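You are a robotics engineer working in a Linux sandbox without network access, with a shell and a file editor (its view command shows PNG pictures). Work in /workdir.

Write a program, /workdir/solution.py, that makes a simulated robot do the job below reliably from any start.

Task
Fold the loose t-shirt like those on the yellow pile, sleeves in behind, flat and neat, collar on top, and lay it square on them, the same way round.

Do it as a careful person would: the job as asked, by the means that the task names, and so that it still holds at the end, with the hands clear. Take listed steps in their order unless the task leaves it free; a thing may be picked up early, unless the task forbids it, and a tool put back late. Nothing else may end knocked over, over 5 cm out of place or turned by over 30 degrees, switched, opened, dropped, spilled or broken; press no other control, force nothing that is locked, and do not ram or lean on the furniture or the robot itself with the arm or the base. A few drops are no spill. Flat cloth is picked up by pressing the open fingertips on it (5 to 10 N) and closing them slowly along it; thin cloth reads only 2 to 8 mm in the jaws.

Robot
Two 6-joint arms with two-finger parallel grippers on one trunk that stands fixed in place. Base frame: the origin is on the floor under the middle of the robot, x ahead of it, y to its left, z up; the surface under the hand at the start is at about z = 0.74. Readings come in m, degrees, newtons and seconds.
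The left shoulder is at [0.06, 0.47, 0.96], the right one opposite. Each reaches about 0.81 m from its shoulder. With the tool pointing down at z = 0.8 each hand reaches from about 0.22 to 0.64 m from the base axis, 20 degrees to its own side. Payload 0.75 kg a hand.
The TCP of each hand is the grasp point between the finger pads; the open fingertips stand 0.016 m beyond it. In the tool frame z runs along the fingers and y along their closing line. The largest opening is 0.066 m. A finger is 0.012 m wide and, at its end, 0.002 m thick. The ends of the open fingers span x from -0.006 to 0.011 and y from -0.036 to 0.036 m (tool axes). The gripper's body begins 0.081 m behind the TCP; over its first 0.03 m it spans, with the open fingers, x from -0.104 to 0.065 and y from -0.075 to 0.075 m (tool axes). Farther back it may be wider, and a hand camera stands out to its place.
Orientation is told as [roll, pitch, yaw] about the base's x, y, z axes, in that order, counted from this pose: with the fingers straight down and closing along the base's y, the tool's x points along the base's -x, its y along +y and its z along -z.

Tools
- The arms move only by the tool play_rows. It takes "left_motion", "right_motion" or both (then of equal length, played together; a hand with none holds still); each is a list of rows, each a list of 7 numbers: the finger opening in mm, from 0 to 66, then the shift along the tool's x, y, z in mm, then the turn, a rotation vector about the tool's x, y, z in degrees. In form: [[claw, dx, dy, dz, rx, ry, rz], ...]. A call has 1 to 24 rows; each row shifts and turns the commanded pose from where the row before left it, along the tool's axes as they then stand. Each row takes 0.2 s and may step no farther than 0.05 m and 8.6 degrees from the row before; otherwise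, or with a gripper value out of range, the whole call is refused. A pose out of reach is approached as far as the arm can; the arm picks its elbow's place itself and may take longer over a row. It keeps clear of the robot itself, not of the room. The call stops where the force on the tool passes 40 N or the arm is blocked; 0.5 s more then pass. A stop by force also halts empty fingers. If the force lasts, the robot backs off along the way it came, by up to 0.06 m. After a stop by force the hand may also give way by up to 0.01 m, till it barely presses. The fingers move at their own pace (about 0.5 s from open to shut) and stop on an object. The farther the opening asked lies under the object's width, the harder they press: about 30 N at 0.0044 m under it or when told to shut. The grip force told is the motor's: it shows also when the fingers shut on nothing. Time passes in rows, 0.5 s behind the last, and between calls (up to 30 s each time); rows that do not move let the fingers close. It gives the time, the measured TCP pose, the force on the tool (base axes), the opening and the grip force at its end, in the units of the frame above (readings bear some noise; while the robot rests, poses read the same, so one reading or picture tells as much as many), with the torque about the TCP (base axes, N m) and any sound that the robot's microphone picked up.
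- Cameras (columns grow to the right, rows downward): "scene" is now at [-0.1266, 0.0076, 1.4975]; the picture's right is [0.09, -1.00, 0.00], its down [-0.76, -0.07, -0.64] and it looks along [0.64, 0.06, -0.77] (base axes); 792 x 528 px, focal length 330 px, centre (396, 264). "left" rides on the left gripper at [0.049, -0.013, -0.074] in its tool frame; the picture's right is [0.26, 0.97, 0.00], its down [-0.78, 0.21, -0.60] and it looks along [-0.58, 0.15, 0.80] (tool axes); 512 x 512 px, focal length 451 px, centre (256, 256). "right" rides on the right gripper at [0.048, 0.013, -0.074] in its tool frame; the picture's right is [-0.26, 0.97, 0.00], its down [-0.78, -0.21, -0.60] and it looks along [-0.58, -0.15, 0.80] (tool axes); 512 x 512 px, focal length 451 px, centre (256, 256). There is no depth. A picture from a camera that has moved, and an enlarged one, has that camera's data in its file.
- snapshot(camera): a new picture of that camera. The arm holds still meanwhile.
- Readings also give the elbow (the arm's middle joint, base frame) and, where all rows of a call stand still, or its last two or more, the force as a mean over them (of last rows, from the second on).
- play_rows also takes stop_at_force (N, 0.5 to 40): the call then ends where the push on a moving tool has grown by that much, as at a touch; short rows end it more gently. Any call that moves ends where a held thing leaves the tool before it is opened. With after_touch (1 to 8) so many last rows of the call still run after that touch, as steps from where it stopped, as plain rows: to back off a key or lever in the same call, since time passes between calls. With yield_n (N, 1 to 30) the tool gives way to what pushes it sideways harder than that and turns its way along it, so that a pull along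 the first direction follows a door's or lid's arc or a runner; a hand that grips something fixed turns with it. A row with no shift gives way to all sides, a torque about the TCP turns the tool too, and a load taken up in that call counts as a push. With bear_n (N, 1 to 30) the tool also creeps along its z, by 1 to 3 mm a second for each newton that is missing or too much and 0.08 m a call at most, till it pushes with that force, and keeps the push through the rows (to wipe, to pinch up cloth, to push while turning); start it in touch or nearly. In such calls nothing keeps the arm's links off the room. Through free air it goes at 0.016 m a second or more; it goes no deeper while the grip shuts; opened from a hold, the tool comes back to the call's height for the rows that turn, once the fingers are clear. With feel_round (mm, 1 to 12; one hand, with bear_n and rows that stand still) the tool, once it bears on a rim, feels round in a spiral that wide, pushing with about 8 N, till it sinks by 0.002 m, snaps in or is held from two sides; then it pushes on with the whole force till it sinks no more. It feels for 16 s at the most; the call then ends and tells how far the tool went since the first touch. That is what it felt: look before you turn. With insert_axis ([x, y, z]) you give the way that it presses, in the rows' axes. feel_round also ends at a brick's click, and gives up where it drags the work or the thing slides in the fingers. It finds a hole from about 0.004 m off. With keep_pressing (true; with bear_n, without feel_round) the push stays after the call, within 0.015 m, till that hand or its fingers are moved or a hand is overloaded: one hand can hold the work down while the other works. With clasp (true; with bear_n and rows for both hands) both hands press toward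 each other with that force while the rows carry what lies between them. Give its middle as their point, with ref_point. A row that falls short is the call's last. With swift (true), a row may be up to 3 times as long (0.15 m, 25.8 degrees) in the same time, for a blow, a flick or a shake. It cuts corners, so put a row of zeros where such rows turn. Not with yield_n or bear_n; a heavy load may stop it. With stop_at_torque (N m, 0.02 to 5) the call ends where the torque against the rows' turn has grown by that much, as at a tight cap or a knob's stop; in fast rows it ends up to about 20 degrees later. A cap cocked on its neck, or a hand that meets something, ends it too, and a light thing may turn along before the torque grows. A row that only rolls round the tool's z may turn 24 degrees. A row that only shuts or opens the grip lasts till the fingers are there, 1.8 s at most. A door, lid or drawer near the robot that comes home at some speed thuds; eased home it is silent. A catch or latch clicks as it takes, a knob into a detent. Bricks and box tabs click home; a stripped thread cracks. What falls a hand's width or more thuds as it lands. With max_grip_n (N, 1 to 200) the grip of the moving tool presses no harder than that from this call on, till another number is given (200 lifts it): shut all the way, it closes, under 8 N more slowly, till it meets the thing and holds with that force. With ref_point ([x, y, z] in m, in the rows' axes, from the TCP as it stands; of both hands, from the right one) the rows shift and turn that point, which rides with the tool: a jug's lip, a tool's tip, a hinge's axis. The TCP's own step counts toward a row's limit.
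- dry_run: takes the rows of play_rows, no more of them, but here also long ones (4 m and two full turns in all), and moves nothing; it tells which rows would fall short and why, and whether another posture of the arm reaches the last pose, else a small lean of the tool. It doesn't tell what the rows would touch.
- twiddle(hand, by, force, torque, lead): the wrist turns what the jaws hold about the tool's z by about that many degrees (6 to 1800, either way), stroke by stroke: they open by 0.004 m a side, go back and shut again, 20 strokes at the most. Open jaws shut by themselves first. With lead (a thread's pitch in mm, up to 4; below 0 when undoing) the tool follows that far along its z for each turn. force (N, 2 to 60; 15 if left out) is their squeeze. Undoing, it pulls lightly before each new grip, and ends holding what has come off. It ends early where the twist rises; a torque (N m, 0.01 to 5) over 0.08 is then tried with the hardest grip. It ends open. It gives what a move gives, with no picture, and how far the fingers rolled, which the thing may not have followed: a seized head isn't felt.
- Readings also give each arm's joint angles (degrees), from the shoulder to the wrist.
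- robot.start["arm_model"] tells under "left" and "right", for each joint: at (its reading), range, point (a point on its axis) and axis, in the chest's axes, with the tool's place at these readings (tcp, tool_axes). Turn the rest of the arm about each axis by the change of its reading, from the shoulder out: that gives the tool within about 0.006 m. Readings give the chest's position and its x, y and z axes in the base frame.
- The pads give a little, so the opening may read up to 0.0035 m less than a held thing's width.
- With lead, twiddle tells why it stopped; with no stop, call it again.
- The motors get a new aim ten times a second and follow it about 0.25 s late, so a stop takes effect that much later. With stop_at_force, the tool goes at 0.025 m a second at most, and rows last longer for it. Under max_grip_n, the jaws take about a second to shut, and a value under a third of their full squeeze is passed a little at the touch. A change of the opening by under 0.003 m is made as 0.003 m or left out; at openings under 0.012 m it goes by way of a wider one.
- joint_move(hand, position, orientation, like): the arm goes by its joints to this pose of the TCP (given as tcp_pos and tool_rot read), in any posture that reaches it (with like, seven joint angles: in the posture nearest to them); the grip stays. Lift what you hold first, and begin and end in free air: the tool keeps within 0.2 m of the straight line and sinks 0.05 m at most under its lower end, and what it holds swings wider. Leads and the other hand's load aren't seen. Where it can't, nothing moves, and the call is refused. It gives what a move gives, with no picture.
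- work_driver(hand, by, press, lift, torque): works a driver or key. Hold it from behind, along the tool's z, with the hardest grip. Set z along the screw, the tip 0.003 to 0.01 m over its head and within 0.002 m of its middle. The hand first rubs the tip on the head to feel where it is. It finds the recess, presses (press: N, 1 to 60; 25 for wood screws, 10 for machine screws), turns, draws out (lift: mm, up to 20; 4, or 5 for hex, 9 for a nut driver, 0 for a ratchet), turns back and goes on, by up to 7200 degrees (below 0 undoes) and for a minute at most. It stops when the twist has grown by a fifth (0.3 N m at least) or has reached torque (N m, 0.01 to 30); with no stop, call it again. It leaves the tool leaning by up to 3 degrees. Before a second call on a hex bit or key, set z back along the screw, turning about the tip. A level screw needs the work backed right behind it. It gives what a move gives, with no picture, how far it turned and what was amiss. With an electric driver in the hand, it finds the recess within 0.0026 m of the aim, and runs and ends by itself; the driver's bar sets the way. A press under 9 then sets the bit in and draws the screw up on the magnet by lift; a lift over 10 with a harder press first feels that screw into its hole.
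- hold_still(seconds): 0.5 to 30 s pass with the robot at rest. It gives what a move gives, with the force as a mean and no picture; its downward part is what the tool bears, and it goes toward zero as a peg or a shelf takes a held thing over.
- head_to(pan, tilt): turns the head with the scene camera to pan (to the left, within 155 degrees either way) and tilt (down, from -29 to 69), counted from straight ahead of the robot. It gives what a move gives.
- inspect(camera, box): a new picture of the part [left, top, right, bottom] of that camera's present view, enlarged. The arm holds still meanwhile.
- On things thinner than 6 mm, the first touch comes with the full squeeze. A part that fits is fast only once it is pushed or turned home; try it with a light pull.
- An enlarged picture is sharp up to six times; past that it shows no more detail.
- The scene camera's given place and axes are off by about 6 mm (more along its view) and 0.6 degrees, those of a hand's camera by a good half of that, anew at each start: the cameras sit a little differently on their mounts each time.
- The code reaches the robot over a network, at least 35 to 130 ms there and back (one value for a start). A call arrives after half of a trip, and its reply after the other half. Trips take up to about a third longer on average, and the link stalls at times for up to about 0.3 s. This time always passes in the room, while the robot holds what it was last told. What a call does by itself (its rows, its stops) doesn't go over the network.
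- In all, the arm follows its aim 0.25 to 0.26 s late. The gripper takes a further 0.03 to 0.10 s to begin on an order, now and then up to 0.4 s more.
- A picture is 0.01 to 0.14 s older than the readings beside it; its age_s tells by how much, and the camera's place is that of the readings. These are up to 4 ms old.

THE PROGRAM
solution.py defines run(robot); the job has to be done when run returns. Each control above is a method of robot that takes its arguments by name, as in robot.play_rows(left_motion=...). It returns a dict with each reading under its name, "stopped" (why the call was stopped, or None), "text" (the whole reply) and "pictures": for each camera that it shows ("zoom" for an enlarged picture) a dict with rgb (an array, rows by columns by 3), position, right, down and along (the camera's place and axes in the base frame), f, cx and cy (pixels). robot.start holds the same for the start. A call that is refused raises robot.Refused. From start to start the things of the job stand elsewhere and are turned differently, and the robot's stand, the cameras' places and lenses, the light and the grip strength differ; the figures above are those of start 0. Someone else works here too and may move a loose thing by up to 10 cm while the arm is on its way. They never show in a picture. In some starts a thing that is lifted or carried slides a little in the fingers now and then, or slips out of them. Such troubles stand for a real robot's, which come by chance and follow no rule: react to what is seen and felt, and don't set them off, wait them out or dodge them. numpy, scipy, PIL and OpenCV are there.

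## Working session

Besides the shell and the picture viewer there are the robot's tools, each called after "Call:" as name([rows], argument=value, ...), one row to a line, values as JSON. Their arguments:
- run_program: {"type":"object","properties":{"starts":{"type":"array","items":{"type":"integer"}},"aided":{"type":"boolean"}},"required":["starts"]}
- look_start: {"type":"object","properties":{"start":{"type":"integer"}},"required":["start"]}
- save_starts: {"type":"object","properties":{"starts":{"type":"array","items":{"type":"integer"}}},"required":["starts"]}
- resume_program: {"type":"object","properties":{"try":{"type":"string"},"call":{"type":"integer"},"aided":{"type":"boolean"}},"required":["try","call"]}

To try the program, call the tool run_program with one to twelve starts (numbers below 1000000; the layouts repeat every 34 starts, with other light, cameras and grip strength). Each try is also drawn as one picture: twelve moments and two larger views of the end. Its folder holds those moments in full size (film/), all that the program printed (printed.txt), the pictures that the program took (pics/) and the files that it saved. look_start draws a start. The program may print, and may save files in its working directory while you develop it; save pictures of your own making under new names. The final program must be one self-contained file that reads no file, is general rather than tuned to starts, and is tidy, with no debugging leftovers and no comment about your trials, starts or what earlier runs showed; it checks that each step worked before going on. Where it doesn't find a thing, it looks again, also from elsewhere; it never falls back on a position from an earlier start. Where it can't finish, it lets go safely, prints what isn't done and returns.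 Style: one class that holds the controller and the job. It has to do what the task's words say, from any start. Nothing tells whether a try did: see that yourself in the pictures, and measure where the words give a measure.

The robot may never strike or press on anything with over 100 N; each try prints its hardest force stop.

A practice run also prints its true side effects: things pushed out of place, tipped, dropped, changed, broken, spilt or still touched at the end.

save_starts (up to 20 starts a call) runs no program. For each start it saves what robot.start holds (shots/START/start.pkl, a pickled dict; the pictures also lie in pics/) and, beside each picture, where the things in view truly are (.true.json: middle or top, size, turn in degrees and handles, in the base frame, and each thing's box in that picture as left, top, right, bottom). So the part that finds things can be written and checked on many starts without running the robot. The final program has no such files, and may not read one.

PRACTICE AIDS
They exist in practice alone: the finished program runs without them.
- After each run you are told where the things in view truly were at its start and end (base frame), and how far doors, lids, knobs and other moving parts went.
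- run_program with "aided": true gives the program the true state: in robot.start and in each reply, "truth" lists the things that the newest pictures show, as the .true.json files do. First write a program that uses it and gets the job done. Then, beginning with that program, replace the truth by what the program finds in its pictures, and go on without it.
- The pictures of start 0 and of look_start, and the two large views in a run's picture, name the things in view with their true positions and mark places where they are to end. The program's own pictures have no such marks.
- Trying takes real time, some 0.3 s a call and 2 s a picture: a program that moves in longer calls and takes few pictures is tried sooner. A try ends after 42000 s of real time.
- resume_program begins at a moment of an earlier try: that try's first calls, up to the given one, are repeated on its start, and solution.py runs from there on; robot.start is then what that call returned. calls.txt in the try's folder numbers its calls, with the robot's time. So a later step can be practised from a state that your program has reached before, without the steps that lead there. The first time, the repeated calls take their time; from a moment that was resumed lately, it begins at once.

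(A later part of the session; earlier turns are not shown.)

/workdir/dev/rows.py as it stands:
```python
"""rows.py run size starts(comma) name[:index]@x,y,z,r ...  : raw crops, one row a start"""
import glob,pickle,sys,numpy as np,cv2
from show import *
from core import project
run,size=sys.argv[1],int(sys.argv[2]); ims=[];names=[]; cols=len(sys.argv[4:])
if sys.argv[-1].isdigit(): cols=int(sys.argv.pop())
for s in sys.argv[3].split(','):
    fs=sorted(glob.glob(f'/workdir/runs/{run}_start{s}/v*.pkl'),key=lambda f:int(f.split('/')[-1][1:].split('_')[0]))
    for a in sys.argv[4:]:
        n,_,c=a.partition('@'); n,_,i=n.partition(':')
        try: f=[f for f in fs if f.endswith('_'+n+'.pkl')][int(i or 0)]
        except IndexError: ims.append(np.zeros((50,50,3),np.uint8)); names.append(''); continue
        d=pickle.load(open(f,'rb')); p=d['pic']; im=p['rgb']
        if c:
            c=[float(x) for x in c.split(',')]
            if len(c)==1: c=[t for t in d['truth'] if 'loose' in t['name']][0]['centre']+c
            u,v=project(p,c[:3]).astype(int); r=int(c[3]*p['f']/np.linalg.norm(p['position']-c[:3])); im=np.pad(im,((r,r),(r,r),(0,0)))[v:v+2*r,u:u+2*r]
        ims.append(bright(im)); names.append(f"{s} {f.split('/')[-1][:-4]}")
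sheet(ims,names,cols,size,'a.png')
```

View /workdir/view/a.png

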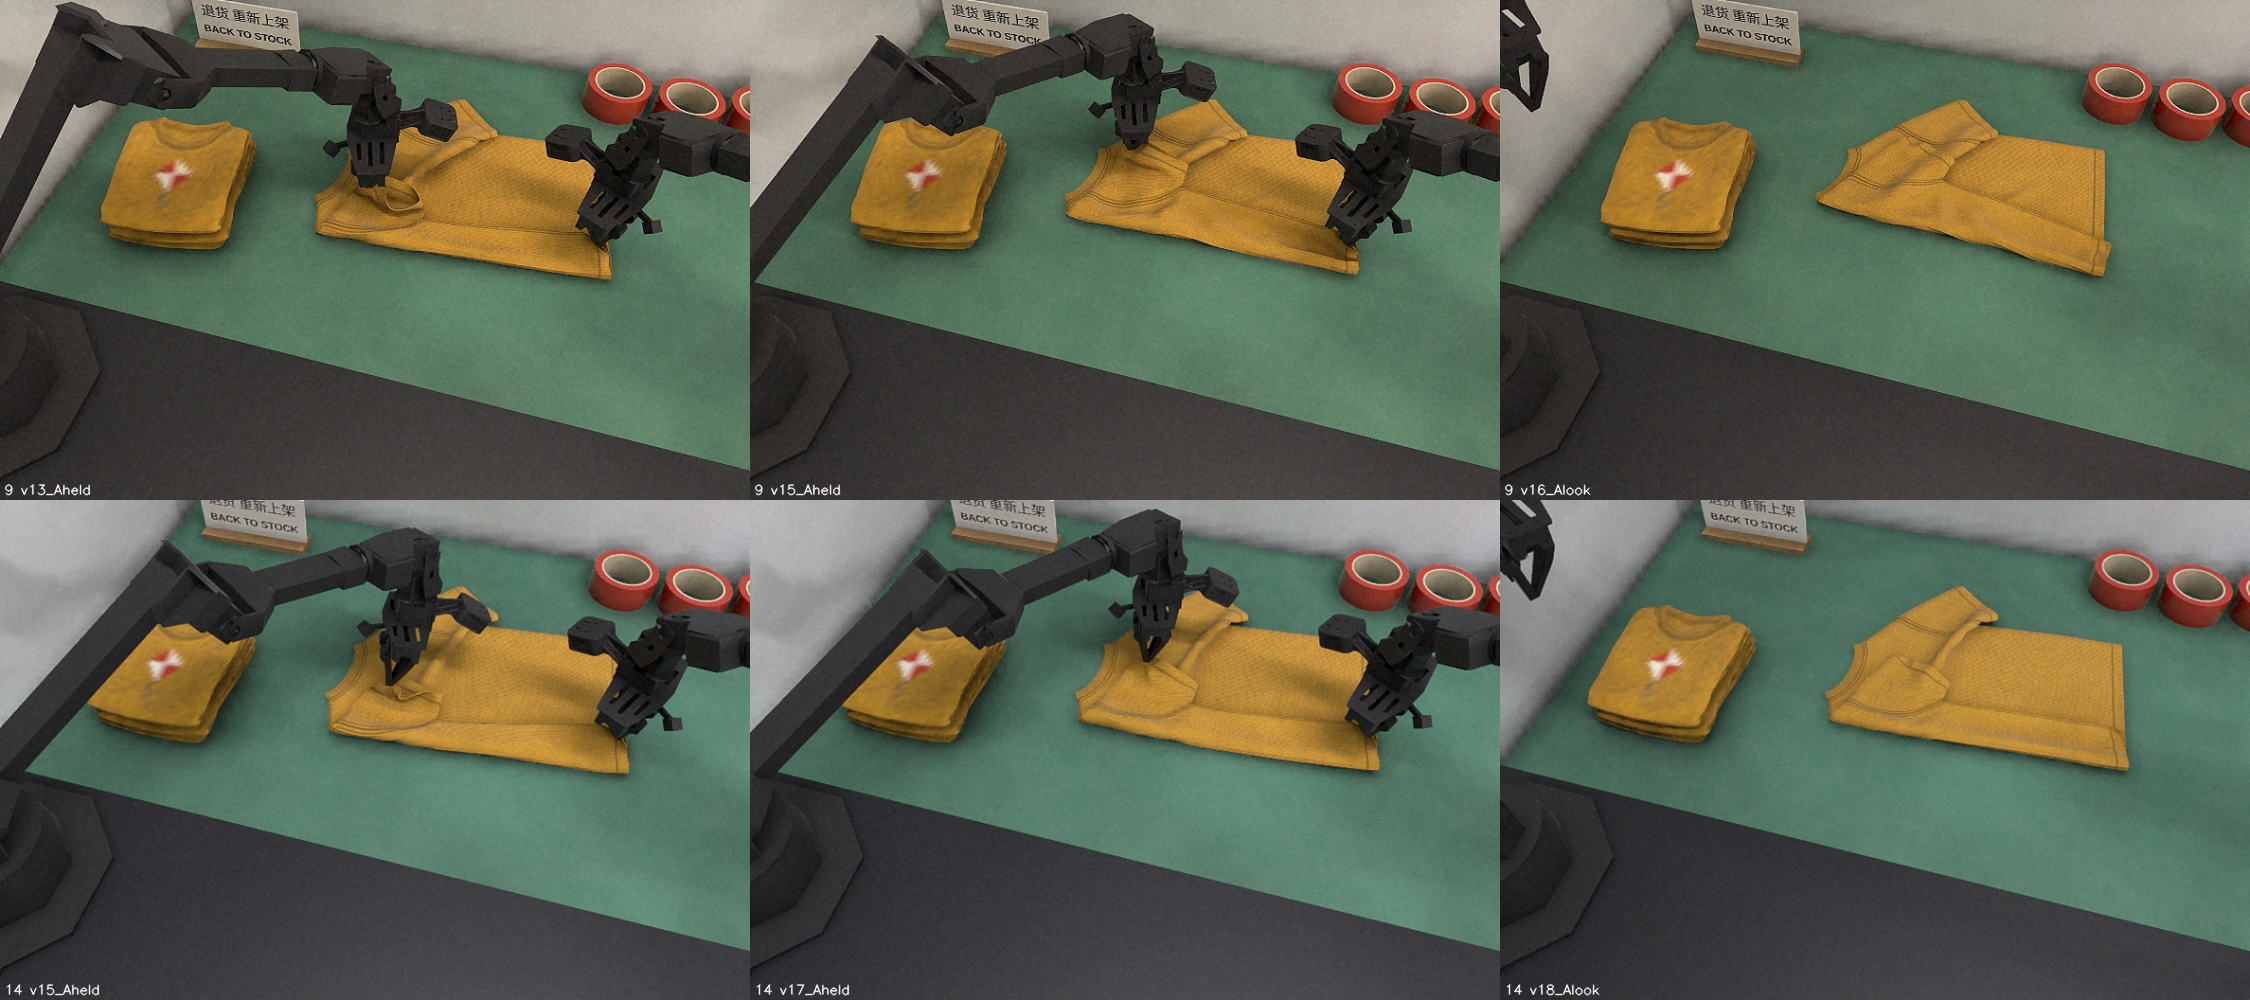

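```bash
cd /workdir/runs; for s in 8 10 11 12 13; do grep -v -E "truth|piles|  #|^pile|^==|^moved [0-9] " 010_start$s/log.txt | cut -c1-150 | tr '\n' ';' | sed 's/#### step/\n##/g; s/  */ /g'; echo; echo; done
```

```text
start 8 low 0.07 0 0.008;
## fold_first_side;bring [ -0.285 0.234 -85.5 ];track [-0.005 0. ] -0.8 0.85;bring [0.008 0.032 0.75 ];aim left 82 [ 5.7 -12.2] [ 5.7 -12.2] -3.8 1.0;aim right 49 [ 17.2 -35.3] [ 17.2 -35.3] 0.0 1.0;excess [10.3 4.3] [240.8 241.5];excess [5.4 0. ] [240.8 241.5];excess [2.104 0.472] [240.8 241.5];widest 0.12119928677844069;
## fold_second_side;track [0.004 0.001] -0.8 1.0;bring [ 0.183 -0.012 1.5 ];track [ 0.003 -0. ] -1.1 1.0;bring [0.02 0.001 1.14 ];aim left 70 [12.2 1.7] [ 18. -10.5] -5.2 1.0;aim right 58 [ 0.3 11.7] [ 17.5 -23.5] -0.4 0.95;excess [31. 9.6] [182. 172.3];excess [23.8 0.5] [182. 172.3];excess [-3.7 -3.1] [182. 172.3];widest 0.11695143067322954;
## fold_in_half;folded [ 0.359 0.043 -89.501] [-210.3 96.6 -211.1 -96.8 215.5 -82.6 205.9 82.8];bring [ -0.126 0.026 -89.501];folded [ 0.483 0.002 -1.764] [-211.1 95.3 -209. -95.1 207.3 -82.3 212.9 82.2];bring [-0.002 -0.015 -1.764];aim left 59 [-4.7 19.2] [13.2 8.7] -3.0 1.0;aim right 97 [-7.7 4.3] [ 9.8 -19.3] 0.8 1.0;drawn 39 0.10688731359305063 hem 0.2084978995535592 first -0.19574584235817347;folded [ 0.495 -0.002 -0.869] [ -95.8 88.5 -101.2 -88.5 95.3 -90.6 101.7 90.6];
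## lay_on_pile;folded [ 0.495 -0.002 -0.877] [ -95.7 88.5 -100.9 -88.5 94.5 -90.6 102.2 90.6];bring [-0.127 -0.023 -0.877];folded [ 0.608 0.02 -0.12 ] [-102.2 88. -98.2 -88.1 96.8 -90.1 103.5 90.1];bring [-0.014 -0.001 -0.12 ];bring pile [ 0.142 0.434 13.368];top 0.05485527446808991 0.043450240308041455;bring pile [0.003 0.015 1.29 ];aim left 48 [12. 18.5] [24.9 17.7] -5.6 1.0;aim right 51 [8. 0.] [ 17.7 -21.3] 0.0 1.0;miss [0.578 0.016] [0.336 0.035] [-44.4 -2.8] open loop -22.000000000000007;miss [0.578 0.016] [0.298 0.029] [-6.4 2.1] open loop 18.000000000000004;
## put_pile_back;bring pile [-0.139 -0.42 -8.544];top 0.06560860660118029 0.04445024030804143;bring pile [-0.005 -0.019 -0.773];top 0.06710824117987657 0.051450240308041434;bring pile [-0.005 -0.016 -1.723];top 0.06689542855256958 0.051450240308041434;bring pile [-0.005 -0.015 -2.317];

start 10 fast 0.12 18 0.012;
## fold_first_side;bring [ -0.271 0.223 -85.25 ];track [-0.001 0.001] 0.0 1.0;bring [ 0.012 -0.003 0. ];aim left 82 [-8.5 -3.2] [-8.5 -3.2] 1.9 1.0;aim right 83 [-0.5 -3.5] [-0.5 -3.5] 0.4 0.93;excess [12.8 -9.8] [249.8 256.3];excess [ 9.8 -9.7] [249.8 256.3];excess [ 2.4 -8.4] [249.8 256.3];widest 0.11988721297303054;
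## fold_second_side;track [0.003 0.003] -1.9 1.0;bring [ 0.181 -0.03 1.86 ];track [0.004 0.002] -0.8 1.0;bring [ 0.008 -0.001 0.75 ];aim left 70 [2.86 2.5 ] [-5.6 -0.7] -1.1 0.84;aim right 46 [-3.8 -3.8] [-4.3 -7.3] 0.4 1.0;excess [17.7 10.6] [185. 170.5];excess [ 7.7 -4.5] [185. 170.5];excess [ 1.5 -5.3] [185. 170.5];widest 0.1339550465398322;
## fold_in_half;folded [ 0.372 0.03 -92.176] [-212.6 96.3 -215.2 -96.3 213.6 -83.4 214.2 83.4];bring [ -0.136 0.026 -92.176];folded [ 0.508 -0.002 -2.471] [-218.2 93.7 -217.1 -93.6 214.4 -81.4 220.9 81.3];bring [ 0. -0.006 -2.471];aim left 62 [1.24 1.51] [-4.4 0.8] 2.6 1.0;aim right 91 [-5.5 4. ] [-9.8 -3.3] 5.2 0.78;drawn 40 0.11462479755338528 hem 0.21692689017275968 first -0.20410205191622688;folded [ 0.521 -0.018 3.428] [-103.3 88. -109.2 -88. 105.5 -93.9 107. 93.9];
## lay_on_pile;folded [ 0.521 -0.018 3.424] [-103.6 88.1 -109. -88. 105.4 -93.9 107.2 93.9];bring [-0.121 -0.023 3.424];folded [0.637 0.006 0.428] [-102.8 88.5 -108.6 -88.5 104. -93.3 107.4 93.3];bring [-0.005 0. 0.428];bring pile [ 0.056 0.442 24.206];top 0.053508606601180286 0.0370543980943694;bring pile [0.001 0.013 1.254];aim left 49 [ 4.2 -6.8] [-0.2 -6.8] 0.4 1.0;aim right 66 [ 5.4 -2.5] [-4.5 -7.6] 2.6 0.94;miss [0.631 0.009] [0.36 0.024] [-16.9 -3.2] open loop -22.000000000000007;miss [0.631 0.009] [0.346 0.021] [-2.85 -1.053] open loop -5.118477349494263;
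## put_pile_back;bring pile [ -0.054 -0.43 -20.781];top 0.06923350440828491 0.05205439809436939;bring pile [ 0.007 -0.017 -2.435];top 0.06740824117987654 0.05205439809436939;bring pile [ 0.007 -0.016 -2.357];top 0.06708993619115144 0.05205439809436939;bring pile [ 0.007 -0.016 -0.492];

start 11 low 0.095 18 0.012;
## fold_first_side;bring [ -0.276 0.219 -85. ];track [-0.003 0. ] -3.0 1.0;bring [0.016 0.002 3. ];aim left 65 [ 4.5 13. ] [ 4.5 13. ] -0.4 1.0;aim right 68 [-0.5 -7.5] [-0.5 -7.5] -6.0 1.0;excess [ 9.5 -2. ] [244.8 253.6];excess [ 9.3 -2.3] [244.8 253.6];excess [ 4.1 -3.4] [244.8 253.6];widest 0.11532033697162936;
## fold_second_side;track [0.004 0.004] -1.5 1.0;bring [ 0.193 -0.02 4.5 ];track [0.005 0.002] -1.1 1.0;bring [ 0.012 -0.001 1.14 ];aim left 47 [-7. 0.2] [-2.5 13.2] 0.4 1.0;aim right 59 [0. 0.] [-0.5 -7.5] -1.5 1.0;aim left 80 [ 18.5 -17.1] [16. -3.9] -7.1 0.9;SETBACK the fingers get no hold of the cloth;track [0.002 0.005] 0.8 0.98;bring [ 0.03 -0.008 0.39 ];track [0.004 0.001] 0.0 1.0;bring [0.001 0.005 0. ];aim left 61 [-3.1 -6. ] [-5.6 7.2] 0.0 1.0;aim right 67 [0. 0.39] [-0.5 -7.1] -3.0 1.0;excess [-0.8 14.2] [181.1 167.9];excess [5.4 5.5] [181.1 167.9];excess [-2.9 -4.9] [181.1 167.9];widest 0.14262565633512866;
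## fold_in_half;folded [ 0.362 0.028 -95.051] [-206.1 101.1 -215.7 -101.4 212. -80.3 209.9 80.6];bring [ -0.144 0.028 -95.051];folded [ 0.492 -0.01 -1.431] [-213.3 96.1 -217. -96. 211.4 -79. 218.9 78.9];bring [-0.014 -0.01 -1.431];aim left 69 [ 0.39 -2.5 ] [-5.2 4.7] -2.2 1.0;aim right 81 [-4.5 7.9] [-5. 0.8] -4.9 1.0;aim left 40 [-19.2 -6.8] [-24.4 -0.8] 0.8 1.0;SETBACK the fingers get no hold of the cloth;folded [ 0.474 -0.01 -1.932] [-223.1 100.5 -202.4 -100. 213.8 -78.8 211.7 78.4];bring [-0.034 -0.008 -1.932];folded [ 0.496 -0.001 0.934] [-223.3 98.4 -204.7 -97.9 212.4 -78.2 215.6 77.7];bring [-0.012 0. 0.934];aim left 68 [-0.3 -3.2] [-5.5 2.7] -1.5 0.91;aim right 80 [-0.5 3.5] [-5.6 0.4] -4.1 0.91;aim left 37 [-18.2 -8.3] [-23.7 -3.9] 4.5 1.0;SETBACK the fingers get no hold of the cloth;folded [ 0.479 -0. 0.68 ] [-227.3 102.1 -195.4 -101.2 210.7 -79.1 212. 78.2];bring [-0.03 0.001 0.68 ];folded [0.5 0.002 1.867] [-223.4 101. -202. -100.4 212.9 -77.8 212.4 77.3];bring [-0.008 0.003 1.867];aim left 60 [-0.8 -3.5] [-6.2 0.9] -0.4 1.0;aim right 68 [-1.1 5.5] [-6.7 4.1] -5.6 0.84;drawn 37 0.10961990524848994 hem 0.2111945222206982 first -0.19303091740920836;folded [ 0.524 -0.001 9.12 ] [ -95.8 93.6 -109.6 -93.7 110.4 -92.6 95.1 92.7];
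## lay_on_pile;folded [ 0.523 -0.001 9.107] [ -96.4 93.7 -109.1 -93.7 110.5 -92.6 95. 92.7];bring [-0.115 0. 9.107];folded [ 0.62 0.001 -5.421] [ -95.7 85.7 -109.2 -84.9 105.9 -102. 99. 101.2];bring [-0.019 0.003 -5.421];bring pile [0.126 0.476 3.268];top 0.054520616482616635 0.04188351075296323;bring pile [-0.005 -0.002 3.581];aim left 46 [4. 4.8] [-2.3 7.3] 0.8 1.0;aim right 47 [ 8. -5.] [ 1.4 -3.6] -1.5 0.96;miss [ 0.605 -0.003] [0.335 0.033] [-22.9 -13.1] open loop -22.000000000000007;miss [ 0.605 -0.003] [0.308 0.021] [ 3.8 -0.3] open loop 0.9139406983002807;
## put_pile_back;bring pile [-0.132 -0.484 2.001];top 0.06772061648261662 0.049883510752963225;bring pile [ 0.008 -0.005 -5.207];top 0.06630726670946119 0.049883510752963225;bring pile [ 0.008 -0.005 -5.38 ];top 0.06669516059790326 0.049883510752963225;bring pile [ 0.008 -0.005 -5.488];

start 12 arc 0.07 0 0.008;
## fold_first_side;bring [ -0.275 0.216 -85.5 ];track [-0.007 -0.01 ] -3.0 0.74;bring [0.013 0.002 3. ];aim left 80 [-3.4 5. ] [-3.4 5. ] 0.0 1.0;aim right 69 [ 0.99 -1.74] [ 0.99 -1.74] -2.2 1.0;excess [4.6 2.5] [249.7 254.2];excess [4. 1.4] [249.7 254.2];excess [ 4.2 -0.2] [249.7 254.2];widest 0.11809029621311366;
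## fold_second_side;track [ 0.001 -0.007] -1.5 0.62;bring [ 0.186 -0.021 4.5 ];track [0.002 0.003] 2.3 1.0;bring [-0.003 -0.004 -2.28 ];aim left 61 [-0.5 2.14] [-3.9 7.1] -0.8 1.0;aim right 60 [-5.3 0.2] [-4.3 -1.5] -0.4 1.0;excess [15. -1.] [191.7 171.5];excess [-3.9 9.3] [191.7 171.5];excess [ 2.607 -2.731] [191.7 171.5];widest 0.1340546393226597;
## fold_in_half;folded [ 0.363 0.027 -93.484] [-209.4 101.5 -219. -101.6 212.3 -85.1 216.1 85.2];bring [ -0.144 0.029 -93.484];folded [ 0.5 -0.01 -2.588] [-215.1 100.8 -221.3 -100.6 209.9 -80.6 226.6 80.4];bring [-0.007 -0.007 -2.588];aim left 68 [6.3 5.7] [ 2.4 12.9] 1.1 1.0;aim right 90 [ 1.6 10. ] [-2.6 8.5] -1.9 1.0;aim left 60 [-11.5 -3.5] [-9.2 6.4] 4.5 1.0;drawn 39 0.11018693895971188 hem 0.21703806392225516 first -0.20563967613685102;folded [ 0.511 -0.006 -0.151] [-116.6 85.3 -100.7 -84.6 130. -97.3 87.3 96.5];
## lay_on_pile;folded [ 0.512 -0.006 -0.151] [-117.2 85.4 -101. -84.7 129.8 -97.3 88.4 96.6];bring [-0.123 -0.003 -0.151];folded [ 0.623 -0.006 -4.006] [-117. 85.2 -98.8 -85.3 115.4 -97.3 100.4 97.4];bring [-0.012 -0.002 -4.006];bring pile [0.16 0.496 3.375];top 0.05393557540871541 0.04198562660901814;bring pile [-0.005 0. 1.961];aim left 30 [3.3 9.5] [ 5.5 19.4] 0.3 1.0;aim right 34 [0.2 4.7] [-2.6 8.2] -0.4 1.0;miss [ 0.601 -0.011] [0.346 0.014] [-37.9 -7.1] open loop -22.000000000000007;miss [ 0.601 -0.011] [0.307 0.008] [0.482 0.442] open loop 15.858345491689615;
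## put_pile_back;bring pile [-0.173 -0.503 -2.757];top 0.06572061648261662 0.04998562660901812;bring pile [ 0.01 0.004 -3.018];

start 13 fast 0.095 0 0.008;
## fold_first_side;bring [ -0.294 0.219 -84.25 ];track [-0.006 -0.001] -0.4 0.83;bring [-0.009 0.027 0.39 ];aim left 53 [21.1 3.5] [21.1 3.5] 2.2 1.0;aim right 52 [15.6 -1.8] [15.6 -1.8] -6.7 1.0;excess [14.9 1.5] [238.5 244.5];excess [8.9 2.8] [238.5 244.5];excess [-0.6 -6.9] [238.5 244.5];widest 0.1120448775308535;
## fold_second_side;track [0.007 0.004] 0.0 1.0;bring [0.169 0.004 0.39 ];track [0.007 0.001] -0.8 1.0;bring [ 0.012 -0.002 0.75 ];aim left 57 [-5. 1.5] [16.1 5. ] -9.4 0.93;aim right 72 [ 0. -5.5] [15.6 -7.2] -5.6 1.0;excess [13.5 2. ] [172.9 165.9];excess [6.1 0.5] [172.9 165.9];excess [ 0.8 -3.6] [172.9 165.9];widest 0.1236605235644983;
## fold_in_half;folded [ 0.358 0.023 -90.012] [-212.7 90.1 -212. -90. 209.8 -82. 214.9 82. ];bring [ -0.129 0.022 -90.012];folded [ 0.477 -0.001 -1.765] [-213.4 87.6 -214.9 -87.6 210.5 -79.4 217.8 79.3];bring [-0.01 -0.002 -1.765];aim left 58 [-9.5 5.5] [ 6.6 10.5] -5.6 1.0;aim right 94 [0.76 2.4 ] [16.4 -4.9] -4.9 1.0;aim left 46 [-12. -7.2] [-5.4 0.6] -3.8 1.0;aim left 57 [ 0.2 -7.8] [-5.1 -3.3] -6.0 1.0;SETBACK the fingers get no hold of the cloth;folded [ 0.464 -0.005 -2.262] [-217.7 88.5 -204.4 -88.3 207.5 -80.2 214.5 80. ];bring [-0.028 -0.004 -2.262];folded [0.482 0.004 0.708] [-215.9 87.8 -209.4 -87.7 207.2 -79.9 218.1 79.7];bring [-0.01 0.005 0.708];aim left 54 [-2.24 -1.49] [4.3 6.4] -4.1 1.0;aim right 98 [-3.5 6.9] [12.9 0.8] -10.5 0.88;aim left 40 [-15.3 -5.8] [-10.9 1.4] -1.1 1.0;SETBACK the fingers get no hold of the cloth;folded [ 0.467 -0.001 0.15 ] [-221. 89.4 -200.3 -89. 205.3 -79.9 216.1 79.6];bring [-0.027 0.001 0.15 ];folded [0.484 0.005 1.787] [-219.5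 88.4 -205.8 -88.1 205.9 -79.4 219.5 79.1];bring [-0.01 0.008 1.787];aim left 57 [0.5 3. ] [ 4.8 10.1] -5.6 1.0;aim right 93 [1.5 0.75] [14.4 -1.9] -7.5 0.86;drawn 38 0.10961122357446942 hem 0.21221166590970894 first -0.1909266871577713;folded [0.5 0.007 4.594] [ -98.3 89. -106. -88.9 113.4 -90.4 90.9 90.3];
## lay_on_pile;folded [0.5 0.007 4.594] [ -97.8 89. -106.5 -88.9 113.2 -90.4 91.2 90.3];bring [-0.118 0.005 4.594];folded [ 0.608 0.012 -0.224] [-102.6 88.3 -103.5 -88.1 116.6 -91. 89.4 90.8];bring [-0.009 0.01 -0.224];bring pile [ 0.084 0.46 -0.535];top 0.05412171283225797 0.040728545457870746;bring pile [0.004 0.002 2.047];aim left 50 [ 4.6 -1.3] [9.5 7.4] -0.7 1.0;aim right 48 [ 5. -22.9] [ 19.4 -25.1] -5.6 0.94;miss [0.598 0.004] [ 0.35 -0.003] [-36.9 10.3] open loop -22.000000000000007;miss [0.598 0.004] [0.315 0.003] [-1.7 3.1] open loop 14.896861219697952;
## put_pile_back;bring pile [-0.084 -0.462 -2.331];top 0.06791116447238732 0.04872854545787074;bring pile [-0.001 -0.006 -5.782];top 0.07007814862646333 0.055728545457870746;bring pile [-0. -0.006 -5.947];top 0.06978344549405946 0.055728545457870746;bring pile [-0.001 -0.006 -6.032];SETBACK the pile does not slide to its place;bring pile [-0.001 -0.006 -6.054];top 0.06997212145874332 0.055728545457870746;bring pile [-0.001 -0.006 -5.892];top 0.0700717074466598 0.055728545457870746;bring pile [-0. -0.006 -6.123];top 0.06957773458977701 0.055728545457870746;bring pile [-0.001 -0.006 -5.883];
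```

```bash
cd /workdir/runs; for s in 15 16 17 18 19; do grep -v -E "truth|piles|  #|^pile|^==|^moved [0-9] " 010_start$s/log.txt | cut -c1-150 | tr '\n' ';' | sed 's/#### step/\n##/g; s/  */ /g'; echo; echo; done
```

```text
start 15 arc 0.095 18 0.012;
## fold_first_side;bring [ -0.284 0.211 -84.75 ];moved 13 1155;track [-0.002 0. ] -0.4 1.0;bring [-0.007 0.008 0.36 ];aim left 82 [4.6 4. ] [4.6 4. ] -3.0 1.0;aim right 63 [3.1 4.5] [3.1 4.5] -5.3 1.0;excess [9.1 9.5] [247.3 257. ];excess [ 7.9 -3. ] [247.3 257. ];excess [ 6.5 -3.5] [247.3 257. ];widest 0.11735692470007017;
## fold_second_side;track [0.008 0. ] -6.0 0.91;bring [ 0.183 -0.012 6.36 ];track [0.002 0.001] 2.2 1.0;bring [ 0.003 0.002 -2.25 ];aim left 70 [3.3 4. ] [7.9 8. ] -7.1 0.94;aim right 68 [ 0. -1.5] [3.1 3. ] -4.9 0.96;excess [ 3.5 11.5] [185. 177.6];excess [5.6 4.7] [185. 177.6];excess [ 5.5 -0.4] [185. 177.6];widest 0.13743820056000322;
## fold_in_half;folded [ 0.361 0.025 -97.3 ] [-210.9 101.2 -215.1 -101.5 217.1 -83.4 208.9 83.7];bring [ -0.137 0.03 -97.3 ];folded [ 0.501 -0. 0.204] [-213.7 97.9 -218.3 -98. 215.7 -83.7 216.3 83.7];bring [0.003 0.005 0.204];aim left 66 [-3.8 12.9] [ 4.1 20.9] -0.4 1.0;aim right 58 [19.2 0.8] [22.4 3.8] -6.8 1.0;drawn 38 0.09980257173889576 hem 0.2158284884853816 first -0.2022874676090059;folded [0.521 0.007 0.692] [ -99.5 93.3 -105.5 -93.3 99.2 -98.5 105.8 98.5];
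## lay_on_pile;folded [0.521 0.007 0.692] [ -99.5 93.3 -105.5 -93.4 99. -98.5 106. 98.5];bring [-0.089 0.01 0.692];folded [ 0.591 0.009 -4.011] [-100.3 91.1 -102. -91.5 91.7 -100.2 110.6 100.5];bring [-0.019 0.013 -4.011];bring pile [ 0.075 0.401 18.536];top 0.05444727035832064 0.043775607910005426;bring pile [ 0.005 0.011 -0.179];aim left 49 [ 2.76 -0.99] [ 6.9 13.4] 0.8 1.0;aim right 44 [-2.5 14. ] [19.9 17.4] -5.2 1.0;miss [0.574 0.007] [0.313 0.035] [-22.8 1.4] open loop -22.000000000000007;miss [0.574 0.007] [0.291 0.035] [-0.088 2.229] open loop 0.8343372605158633;
## put_pile_back;bring pile [ -0.07 -0.394 -19.8 ];top 0.07046689712894538 0.058775607910005426;bring pile [-0.001 -0.029 -2.639];top 0.06903460083141044 0.058775607910005426;bring pile [ 0.002 -0.018 -4.229];top 0.06944111824782684 0.058775607910005426;bring pile [ 0.002 -0.018 -3.951];SETBACK the pile does not slide to its place;bring pile [ 0.002 -0.017 -4.14 ];top 0.06923506375809818 0.058775607910005426;bring pile [ 0.002 -0.017 -3.771];top 0.06894111824782678 0.058775607910005426;bring pile [ 0.002 -0.016 -4.041];top 0.06864768458238202 0.058775607910005426;bring pile [ 0.001 -0.015 -4.852];

start 16 fast 0.07 0 0.012;
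## fold_first_side;bring [ -0.28 0.218 -84.5 ];track [-0.005 -0.007] 1.5 0.79;bring [-0.006 0.01 -1.5 ];aim left 78 [ 0.86 -0.5 ] [ 0.86 -0.5 ] 0.0 1.0;aim right 82 [3. 0.2] [3. 0.2] -0.4 1.0;excess [ 6.9 -1.1] [243.9 252.3];excess [ 7.6 -1.7] [243.9 252.3];excess [ 7. -2.] [243.9 252.3];widest 0.11434588708220231;
## fold_second_side;track [0.001 0.009] 0.0 0.8;bring [ 0.16 -0.024 -1.5 ];track [0.004 0.002] 0.0 1.0;bring [0.006 0.007 0. ];aim left 83 [10.6 -2.2] [11.5 -2.7] -0.7 0.96;aim right 60 [ 0.5 -3.5] [ 3.5 -3.3] 1.5 0.92;excess [22.2 7.9] [182.7 168.3];excess [14.6 -1.8] [182.7 168.3];excess [-6.1 -1.4] [182.7 168.3];widest 0.12198325299007737;
## fold_in_half;folded [ 0.36 0.034 -91.488] [-208.1 93.6 -216.2 -93.6 209.6 -83.4 214.7 83.5];bring [ -0.135 0.031 -91.488];folded [ 0.496 -0.01 -5.445] [-212.1 91. -221.1 -91. 210.8 -81.1 222.4 81.1];bring [ 0. -0.013 -5.445];folded [ 0.492 0.001 -1.85 ] [-213.8 91.9 -217.4 -91.8 212.9 -80.3 218.3 80.3];bring [-0.004 -0.002 -1.85 ];aim left 69 [0.8 7.3] [12.2 4.5] 3.4 1.0;aim right 87 [-7. -1.8] [-3.5 -5. ] 0.0 0.86;drawn 40 0.10981384489455956 hem 0.21442415840538792 first -0.20234751369494441;folded [ 0.506 0. -1.767] [-103.6 104.3 -103.2 -105.3 124.6 -94.3 82.2 95.3];
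## lay_on_pile;folded [ 0.506 0. -1.831] [-103.1 104.2 -103.6 -105.3 124.7 -94.3 82. 95.4];bring [-0.13 -0.004 -1.831];folded [ 0.628 0.008 -1.183] [-109.8 107. -98.1 -108.5 131.5 -92. 76.3 93.6];bring [-0.007 0.004 -1.183];bring pile [ 0.123 0.434 14.071];top 0.05553740268781682 0.04168597991318719;bring pile [0.018 0.015 1.642];aim left 49 [ 0.9 -6. ] [13. -5.1] -5.2 0.9;aim right 47 [ 4.5 11.5] [1.1 7.5] 0.4 0.91;miss [0.616 0.001] [0.368 0.012] [-23.1 10.4] open loop -22.000000000000007;miss [0.616 0.001] [0.348 0.019] [-2.6 3.1] open loop 1.1304532394641602;
## put_pile_back;bring pile [ -0.115 -0.423 -16.009];top 0.07112637812007738 0.06368597991318718;bring pile [ 0.002 -0.024 -3.331];top 0.06660087245123181 0.04968597991318717;bring pile [ 0.003 -0.016 -1.449];top 0.06668225199783573 0.04968597991318717;bring pile [ 0.003 -0.016 -1.542];

start 17 low 0.095 0 0.012;
## fold_first_side;bring [ -0.279 0.224 -84.25 ];track [-0.004 -0.008] -2.2 0.77;bring [0.023 0.019 2.25 ];track [-0.002 -0.001] 0.0 0.99;bring [0.001 0.004 0. ];aim left 86 [ -2.1 -10.5] [ -2.1 -10.5] 7.1 1.0;aim right 70 [ -1. -15.5] [ -1. -15.5] -7.9 1.0;excess [ 8.6 -1.1] [249.2 253.4];excess [ 8.2 -1.2] [249.2 253.4];excess [ 3.7 -0.3] [249.2 253.4];widest 0.12350064935221575;
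## fold_second_side;track [0.001 0.003] -2.2 1.0;bring [ 0.175 -0.033 2.25 ];track [0.002 0.001] -1.5 1.0;bring [0.01 0. 1.5 ];aim left 79 [8. 0.4] [ 5.9 -10.1] 7.1 1.0;aim right 66 [-3.1 -3.5] [ -4.1 -19. ] -8.2 1.0;excess [21. -0.7] [185.4 178.6];excess [13.4 2.3] [185.4 178.6];excess [ 0.5 -5.4] [185.4 178.6];widest 0.12709227349483587;
## fold_in_half;folded [ 0.364 0.045 -91.749] [-213.9 94.8 -217.5 -94.8 214.6 -87.5 216.8 87.5];bring [ -0.138 0.031 -91.749];folded [0.496 0.016 1.136] [-214. 92.4 -222.2 -92.3 212.5 -85. 223.7 85. ];bring [-0.006 0.001 1.136];aim left 64 [2.5 8. ] [ 8.4 -2.1] 8.6 1.0;aim right 78 [14.1 11.7] [10. -7.3] -9.4 1.0;aim left 60 [-17.8 -5.9] [ -9.3 -12. ] 16.1 1.0;SETBACK the fingers get no hold of the cloth;folded [0.479 0.018 2.118] [-220.4 92.7 -207.5 -92.5 206.7 -87.3 221.3 87.1];bring [-0.014 0.009 2.118];aim left 55 [0. 2.89] [ 8.4 -3.2] 10.5 1.0;aim right 89 [-1. 6.5] [ 9.1 -6.5] -9.0 0.97;aim left 60 [-13.7 -2.2] [-5.2 -6.9] 10.1 1.0;aim left 46 [-1.2 -4.8] [ -6.5 -10.8] 9.4 1.0;SETBACK the fingers get no hold of the cloth;folded [0.465 0.014 1.599] [-220.7 94.2 -209.2 -94. 210. -86.1 219.9 85.9];bring [-0.029 0.007 1.599];folded [0.472 0.011 1.745] [-214. 94.3 -207.6 -94.2 208.7 -87.2 212.9 87.1];bring [-0.022 0.003 1.745];folded [0.477 0.009 1.883] [-210.3 94.6 -207.8 -94.6 209.2 -87.2 208.9 87.2];bring [-0.017 0.002 1.883];aim left 62 [1.52 0.02] [10. -4.6] 10.8 1.0;aim right 83 [-3.5 7.8] [ 5.8 -1.9] -14.6 1.0;drawn 38 0.09292262270834663 hem 0.20818946554827394 first -0.19194048905037212;folded [0.514 0.014 7.741] [ -99.4 103.3 -106.6 -103.8 112.9 -95.3 93.1 95.9];
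## lay_on_pile;folded [0.514 0.014 7.945] [ -99. 103.1 -106.7 -103.5 112.2 -95.5 93.5 95.9];bring [-0.112 0.008 7.945];folded [ 0.586 0.008 -7.45 ] [-100.4 92.4 -109.9 -91.9 107.7 -107.4 102.6 107. ];bring [-0.04 0.003 -7.45 ];folded [ 0.609 -0.001 -10.132] [ -97.1 90.1 -113.3 -89.2 107.9 -110.2 102.5 109.3];bring [ -0.017 -0.006 -10.132];bring pile [0.047 0.437 9.241];top 0.053222687344244735 0.04182631536860089;bring pile [0.007 0.005 1.915];aim left 27 [ -0.3 -12.3] [ 9.8 -16.9] 7.1 1.0;aim right 44 [4. 0.4] [ 9.9 -5.5] -5.6 0.8;miss [0.574 0.002] [0.32 0.054] [-23.4 -0.2] open loop -22.000000000000007;miss [0.574 0.002] [0.299 0.055] [-2.495 1.782] open loop 1.4205109883309308;
## put_pile_back;bring pile [-0.045 -0.431 -9.991];top 0.07054209285333768 0.056826315368600874;bring pile [ 0.004 -0.016 -4.045];top 0.06682703596493278 0.056826315368600874;bring pile [ 0.003 -0.016 -3.538];top 0.06652093320841912 0.056826315368600874;bring pile [-0.001 -0.012 -3.153];

start 18 arc 0.12 18 0.008;
## fold_first_side;bring [ -0.276 0.213 -85. ];track [-0.006 -0.003] 0.8 0.8;bring [ 0.001 0.003 -0.75 ];aim left 89 [-2.36 2. ] [-2.36 2. ] -6.8 1.0;aim right 82 [3. 2.61] [3. 2.61] 1.5 0.91;excess [14.7 1.6] [235.6 251.7];excess [12.4 1. ] [235.6 251.7];excess [ 1.495 -2.95 ] [235.6 251.7];widest 0.11014891292950478;
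## fold_second_side;track [0.007 0.003] 0.0 1.0;bring [ 0.165 -0.022 -0.75 ];track [0.006 0.002] -2.2 1.0;bring [ 0.015 -0.004 2.25 ];aim left 62 [1.2 5.6] [-1.1 7.6] -9.3 0.97;aim right 48 [-3.6 0. ] [-0.61 2.61] 3.0 1.0;excess [16.6 14.3] [173.2 175.5];excess [18.3 -9.1] [173.2 175.5];excess [ 5.1 -12.1] [173.2 175.5];widest 0.1188968094289237;
## fold_in_half;folded [ 0.353 0.027 -92.328] [-210.5 89.7 -213.6 -89.7 211.2 -80.4 212.9 80.5];bring [ -0.151 0.032 -92.328];folded [ 0.508 -0.007 -3.715] [-215.9 84.9 -219.2 -84.9 212.9 -84.7 222.2 84.6];bring [ 0.004 -0.002 -3.715];aim left 61 [-4.5 10.9] [-5.6 18.4] -6.0 1.0;aim right 85 [4.3 2.5] [3.6 5.1] 3.4 0.98;aim left 47 [-15.5 -1.1] [-21.5 12. ] -7.9 1.0;SETBACK the fingers get no hold of the cloth;folded [ 0.495 -0.01 -4.247] [-220.6 86.1 -209.6 -86.1 212.5 -85.5 217.6 85.5];bring [-0.009 -0.002 -4.247];folded [ 0.497 -0.005 -0.696] [-220. 85.5 -214.5 -85.5 215.6 -84.9 218.8 84.9];bring [-0.007 0.004 -0.696];aim left 56 [-2.6 5. ] [-8.6 18.2] -4.9 1.0;aim right 82 [2. 0.5] [5.6 4.2] 4.1 1.0;drawn 43 0.10752973544914186 hem 0.21590088677233477 first -0.19650354841455406;folded [ 0.534 -0.004 1.553] [-110.7 89.6 -109.9 -89.6 109.6 -84.1 111. 84. ];
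## lay_on_pile;folded [ 0.534 -0.004 1.537] [-110.9 89.4 -109.9 -89.4 109. -84.2 111.7 84.2];bring [-0.092 0. 1.537];folded [ 0.621 -0. 1.665] [-115.7 87.8 -108.3 -87.8 108.5 -85.9 115.5 85.8];bring [-0.005 0.004 1.665];bring pile [ 0.071 0.45 -19.614];top 0.054026548673313246 0.04292409160898995;bring pile [0.007 0.018 0.227];aim left 57 [4.5 0.5] [-4.1 16.2] -4.9 0.96;aim right 79 [-3.5 6. ] [ 2.1 10. ] -4.1 0.89;miss [ 0.617 -0.001] [0.351 0.012] [-16.3 -2.8] open loop -22.000000000000007;miss [ 0.617 -0.001] [0.338 0.009] [-3.3 0.6] open loop -5.716087367085495;
## put_pile_back;bring pile [-0.063 -0.436 17.386];top 0.06996813987368866 0.05792409160898994;bring pile [-0.003 -0.012 1.912];top 0.06842129865867064 0.05792409160898994;bring pile [-0.003 -0.01 1.456];

start 19 fast 0.095 18 0.008;
## fold_first_side;bring [ -0.281 0.228 -84.5 ];track [-0.014 -0.017] 3.0 0.64;bring [ 0.003 0.022 -3. ];aim left 86 [ -2.5 -13.4] [ -2.5 -13.4] 4.9 1.0;aim right 73 [ 3. -9.] [ 3. -9.] -1.5 0.96;excess [ 50.2 -39.5] [223.8 254.1];excess [ 51.3 -44.3] [223.8 254.1];excess [ 38.4 -53.5] [223.8 254.1];widest 0.09493039973000544;
## fold_second_side;track [0.026 0.017] 8.2 0.63;bring [ 0.118 -0.029 -11.25 ];track [0.016 0.013] -6.0 0.79;bring [0.044 0.001 6. ];track [0.016 0.007] -1.5 0.95;bring [0.01 0.007 1.5 ];aim left 77 [13.6 3.3] [ 11.1 -10.1] 5.3 1.0;aim right 64 [-0.86 -0.5 ] [ 2.2 -9.5] -3.7 1.0;excess [29.1 21.9] [157.7 149.7];excess [15.4 14.3] [157.7 149.7];excess [8.1 4.6] [157.7 149.7];widest 0.12819628876668726;
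## fold_in_half;folded [ 0.354 0.054 -98.552] [-211.7 83.7 -209.6 -83.4 201.5 -73.1 219.9 72.9];bring [ -0.142 0.044 -98.552];folded [ 0.507 -0.001 -4.794] [-209.4 80.8 -224.3 -80.6 199.6 -72.4 234.1 72.2];bring [ 0.011 -0.01 -4.794];folded [ 0.496 0.006 -1.844] [-211.3 79.2 -222.6 -79.1 201.5 -73.6 232.4 73.5];bring [-0.001 -0.003 -1.844];aim left 61 [-1.5 7. ] [ 9.6 -3.1] 7.9 1.0;aim right 89 [ 3.8 -8.5] [ 5.9 -18. ] -5.2 1.0;drawn 42 0.11150913447710975 hem 0.21694496984565523 first -0.20238944087322758;folded [ 0.51 0.006 -3.127] [-103.1 79.1 -98.3 -78.8 116.6 -83.9 84.9 83.6];
## lay_on_pile;folded [ 0.51 0.006 -3.15 ] [-103.2 79.1 -98.3 -78.8 116.6 -83.9 84.9 83.6];bring [-0.116 -0.008 -3.15 ];folded [0.617 0.028 1.462] [-105.9 77.8 -95.3 -77.6 111.3 -83.9 90. 83.7];bring [-0.009 0.014 1.462];bring pile [ 0.157 0.439 21.01 ];top 0.05472859526486562 0.036946043296048406;bring pile [0.009 0.01 1.337];aim left 49 [4. 0.] [13.5 -6.6] -0.4 1.0;aim right 54 [-2. 2.] [ 4. -11.8] -6.0 1.0;miss [0.616 0.021] [0.355 0.021] [-18.4 3.2] open loop -22.000000000000007;miss [0.616 0.021] [0.338 0.022] [-1.766 1.273] open loop -3.6409965089424787;
## put_pile_back;bring pile [ -0.143 -0.431 -21.985];top 0.07325254538976478 0.0589460432960484;bring pile [-0.009 -0.025 2.327];top 0.06942061648261666 0.0589460432960484;bring pile [-0.007 -0.014 3.019];top 0.0697403385491675 0.0589460432960484;bring pile [-0.007 -0.014 3.096];
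```

```bash
cd /workdir/dev; python3 rows.py 010 480 8,10,11,12,13,15,16,17,18,19 Plook:-1@0.17 5
```

```text
(no output)
```

View /workdir/view/a.png

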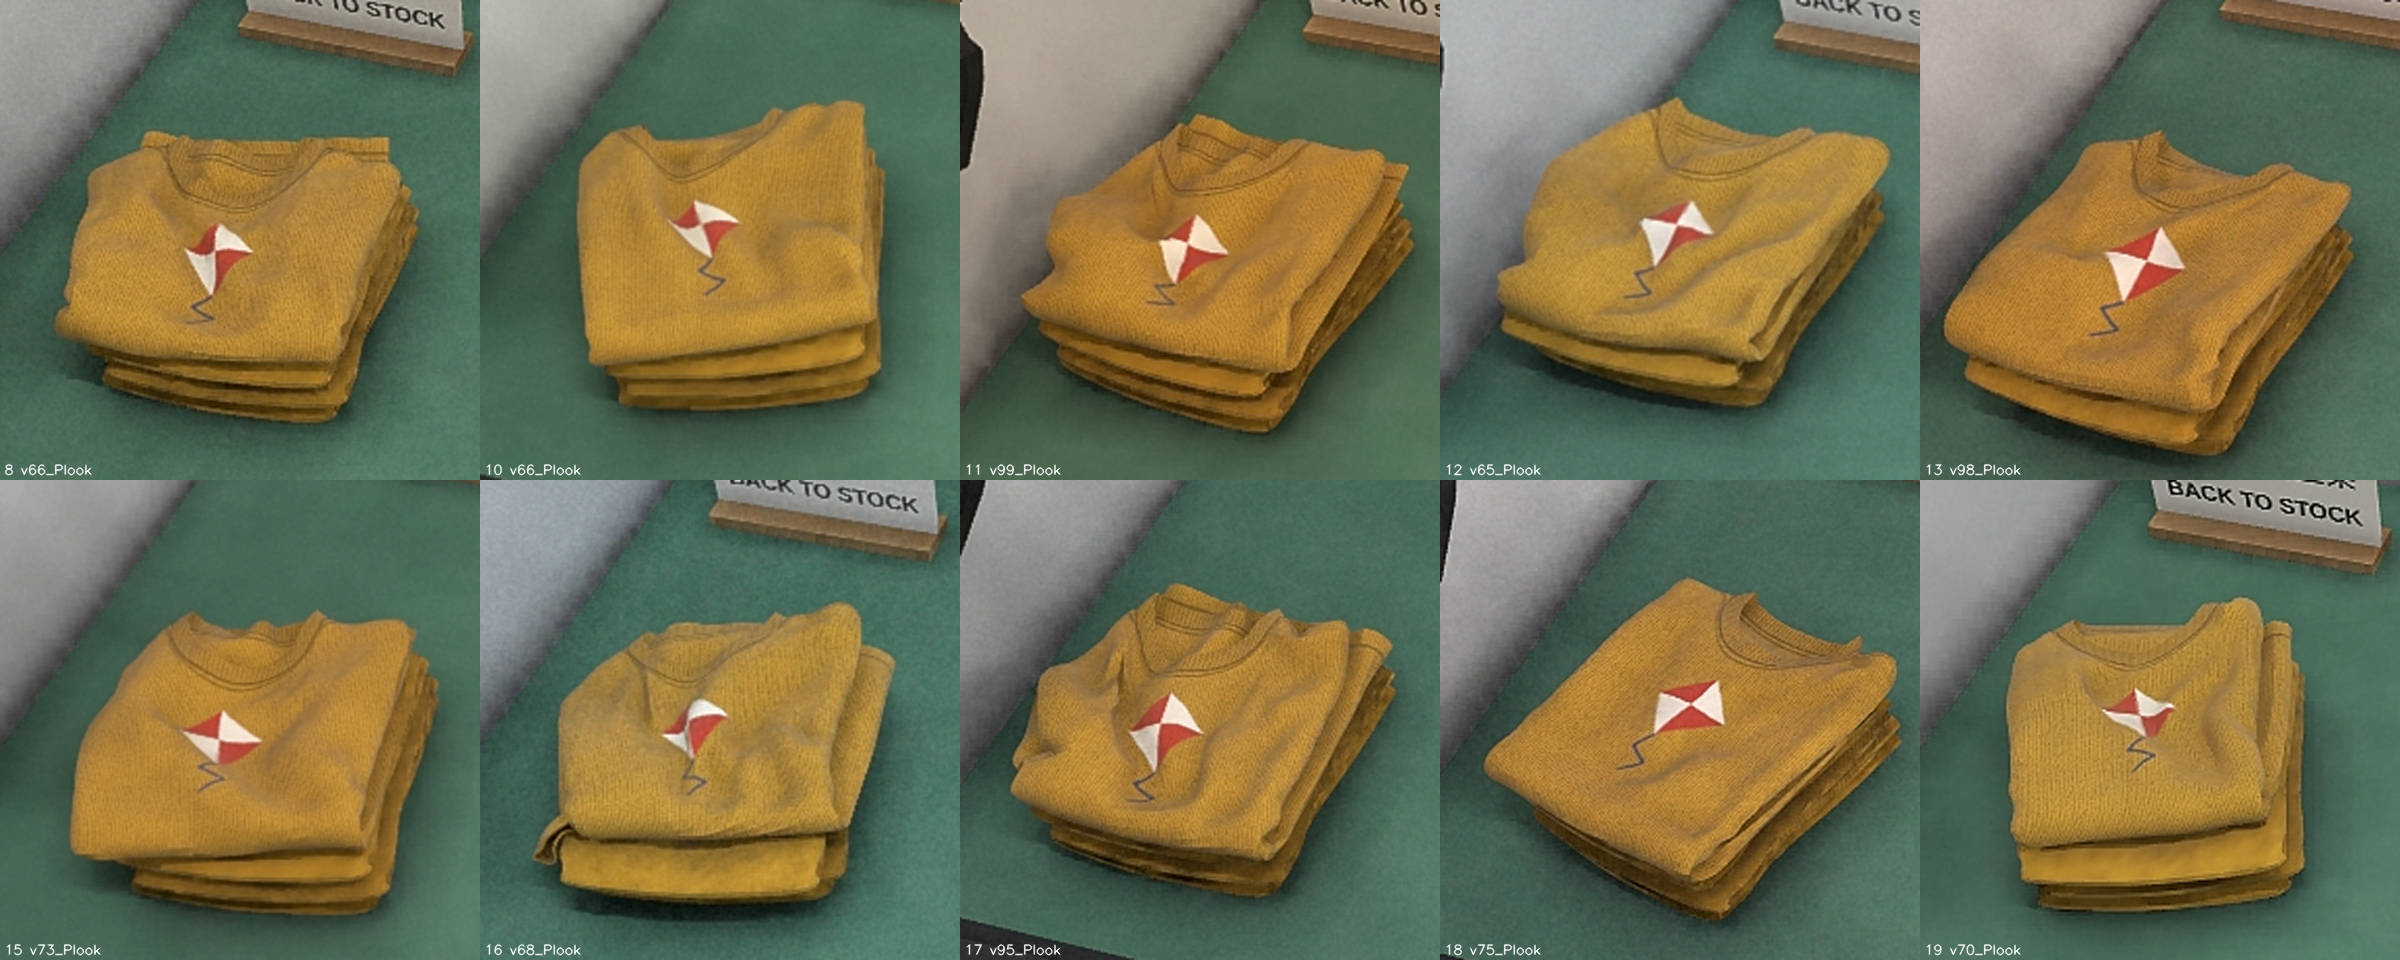

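```bash
cd /workdir/dev; grep -n "def " job8.py | tail -12; sed -n '/def draw_pile/,/def lay_on_pile/p' job8.py | head -90; sed -n '/def put_pile_back/,/def insist/p' job8.py | head -60
```

```text
333:    def find_strip(self, yaw):
339:    def halve(self):
354:        def station(u, height):
373:    def find_packet(self, yaw):
379:    def fetch_pile(self, pile, goal):
383:        def station(share, height):
392:    def lay_on_pile(self, pile):
403:        def station(at, u, height):
426:    def push_pile(self, hand, pile, goal):
435:        def station(share, back, height):
447:    def work(self):
457:    def finish(self, size):
```

```bash
cd /workdir/dev; python3 rows.py 010 400 8,10,11,12,13,15,16,17,18,19 Llook:0@0.16 Plook:0@0.16 Plook:1@0.16 6
```

```text
(no output)
```

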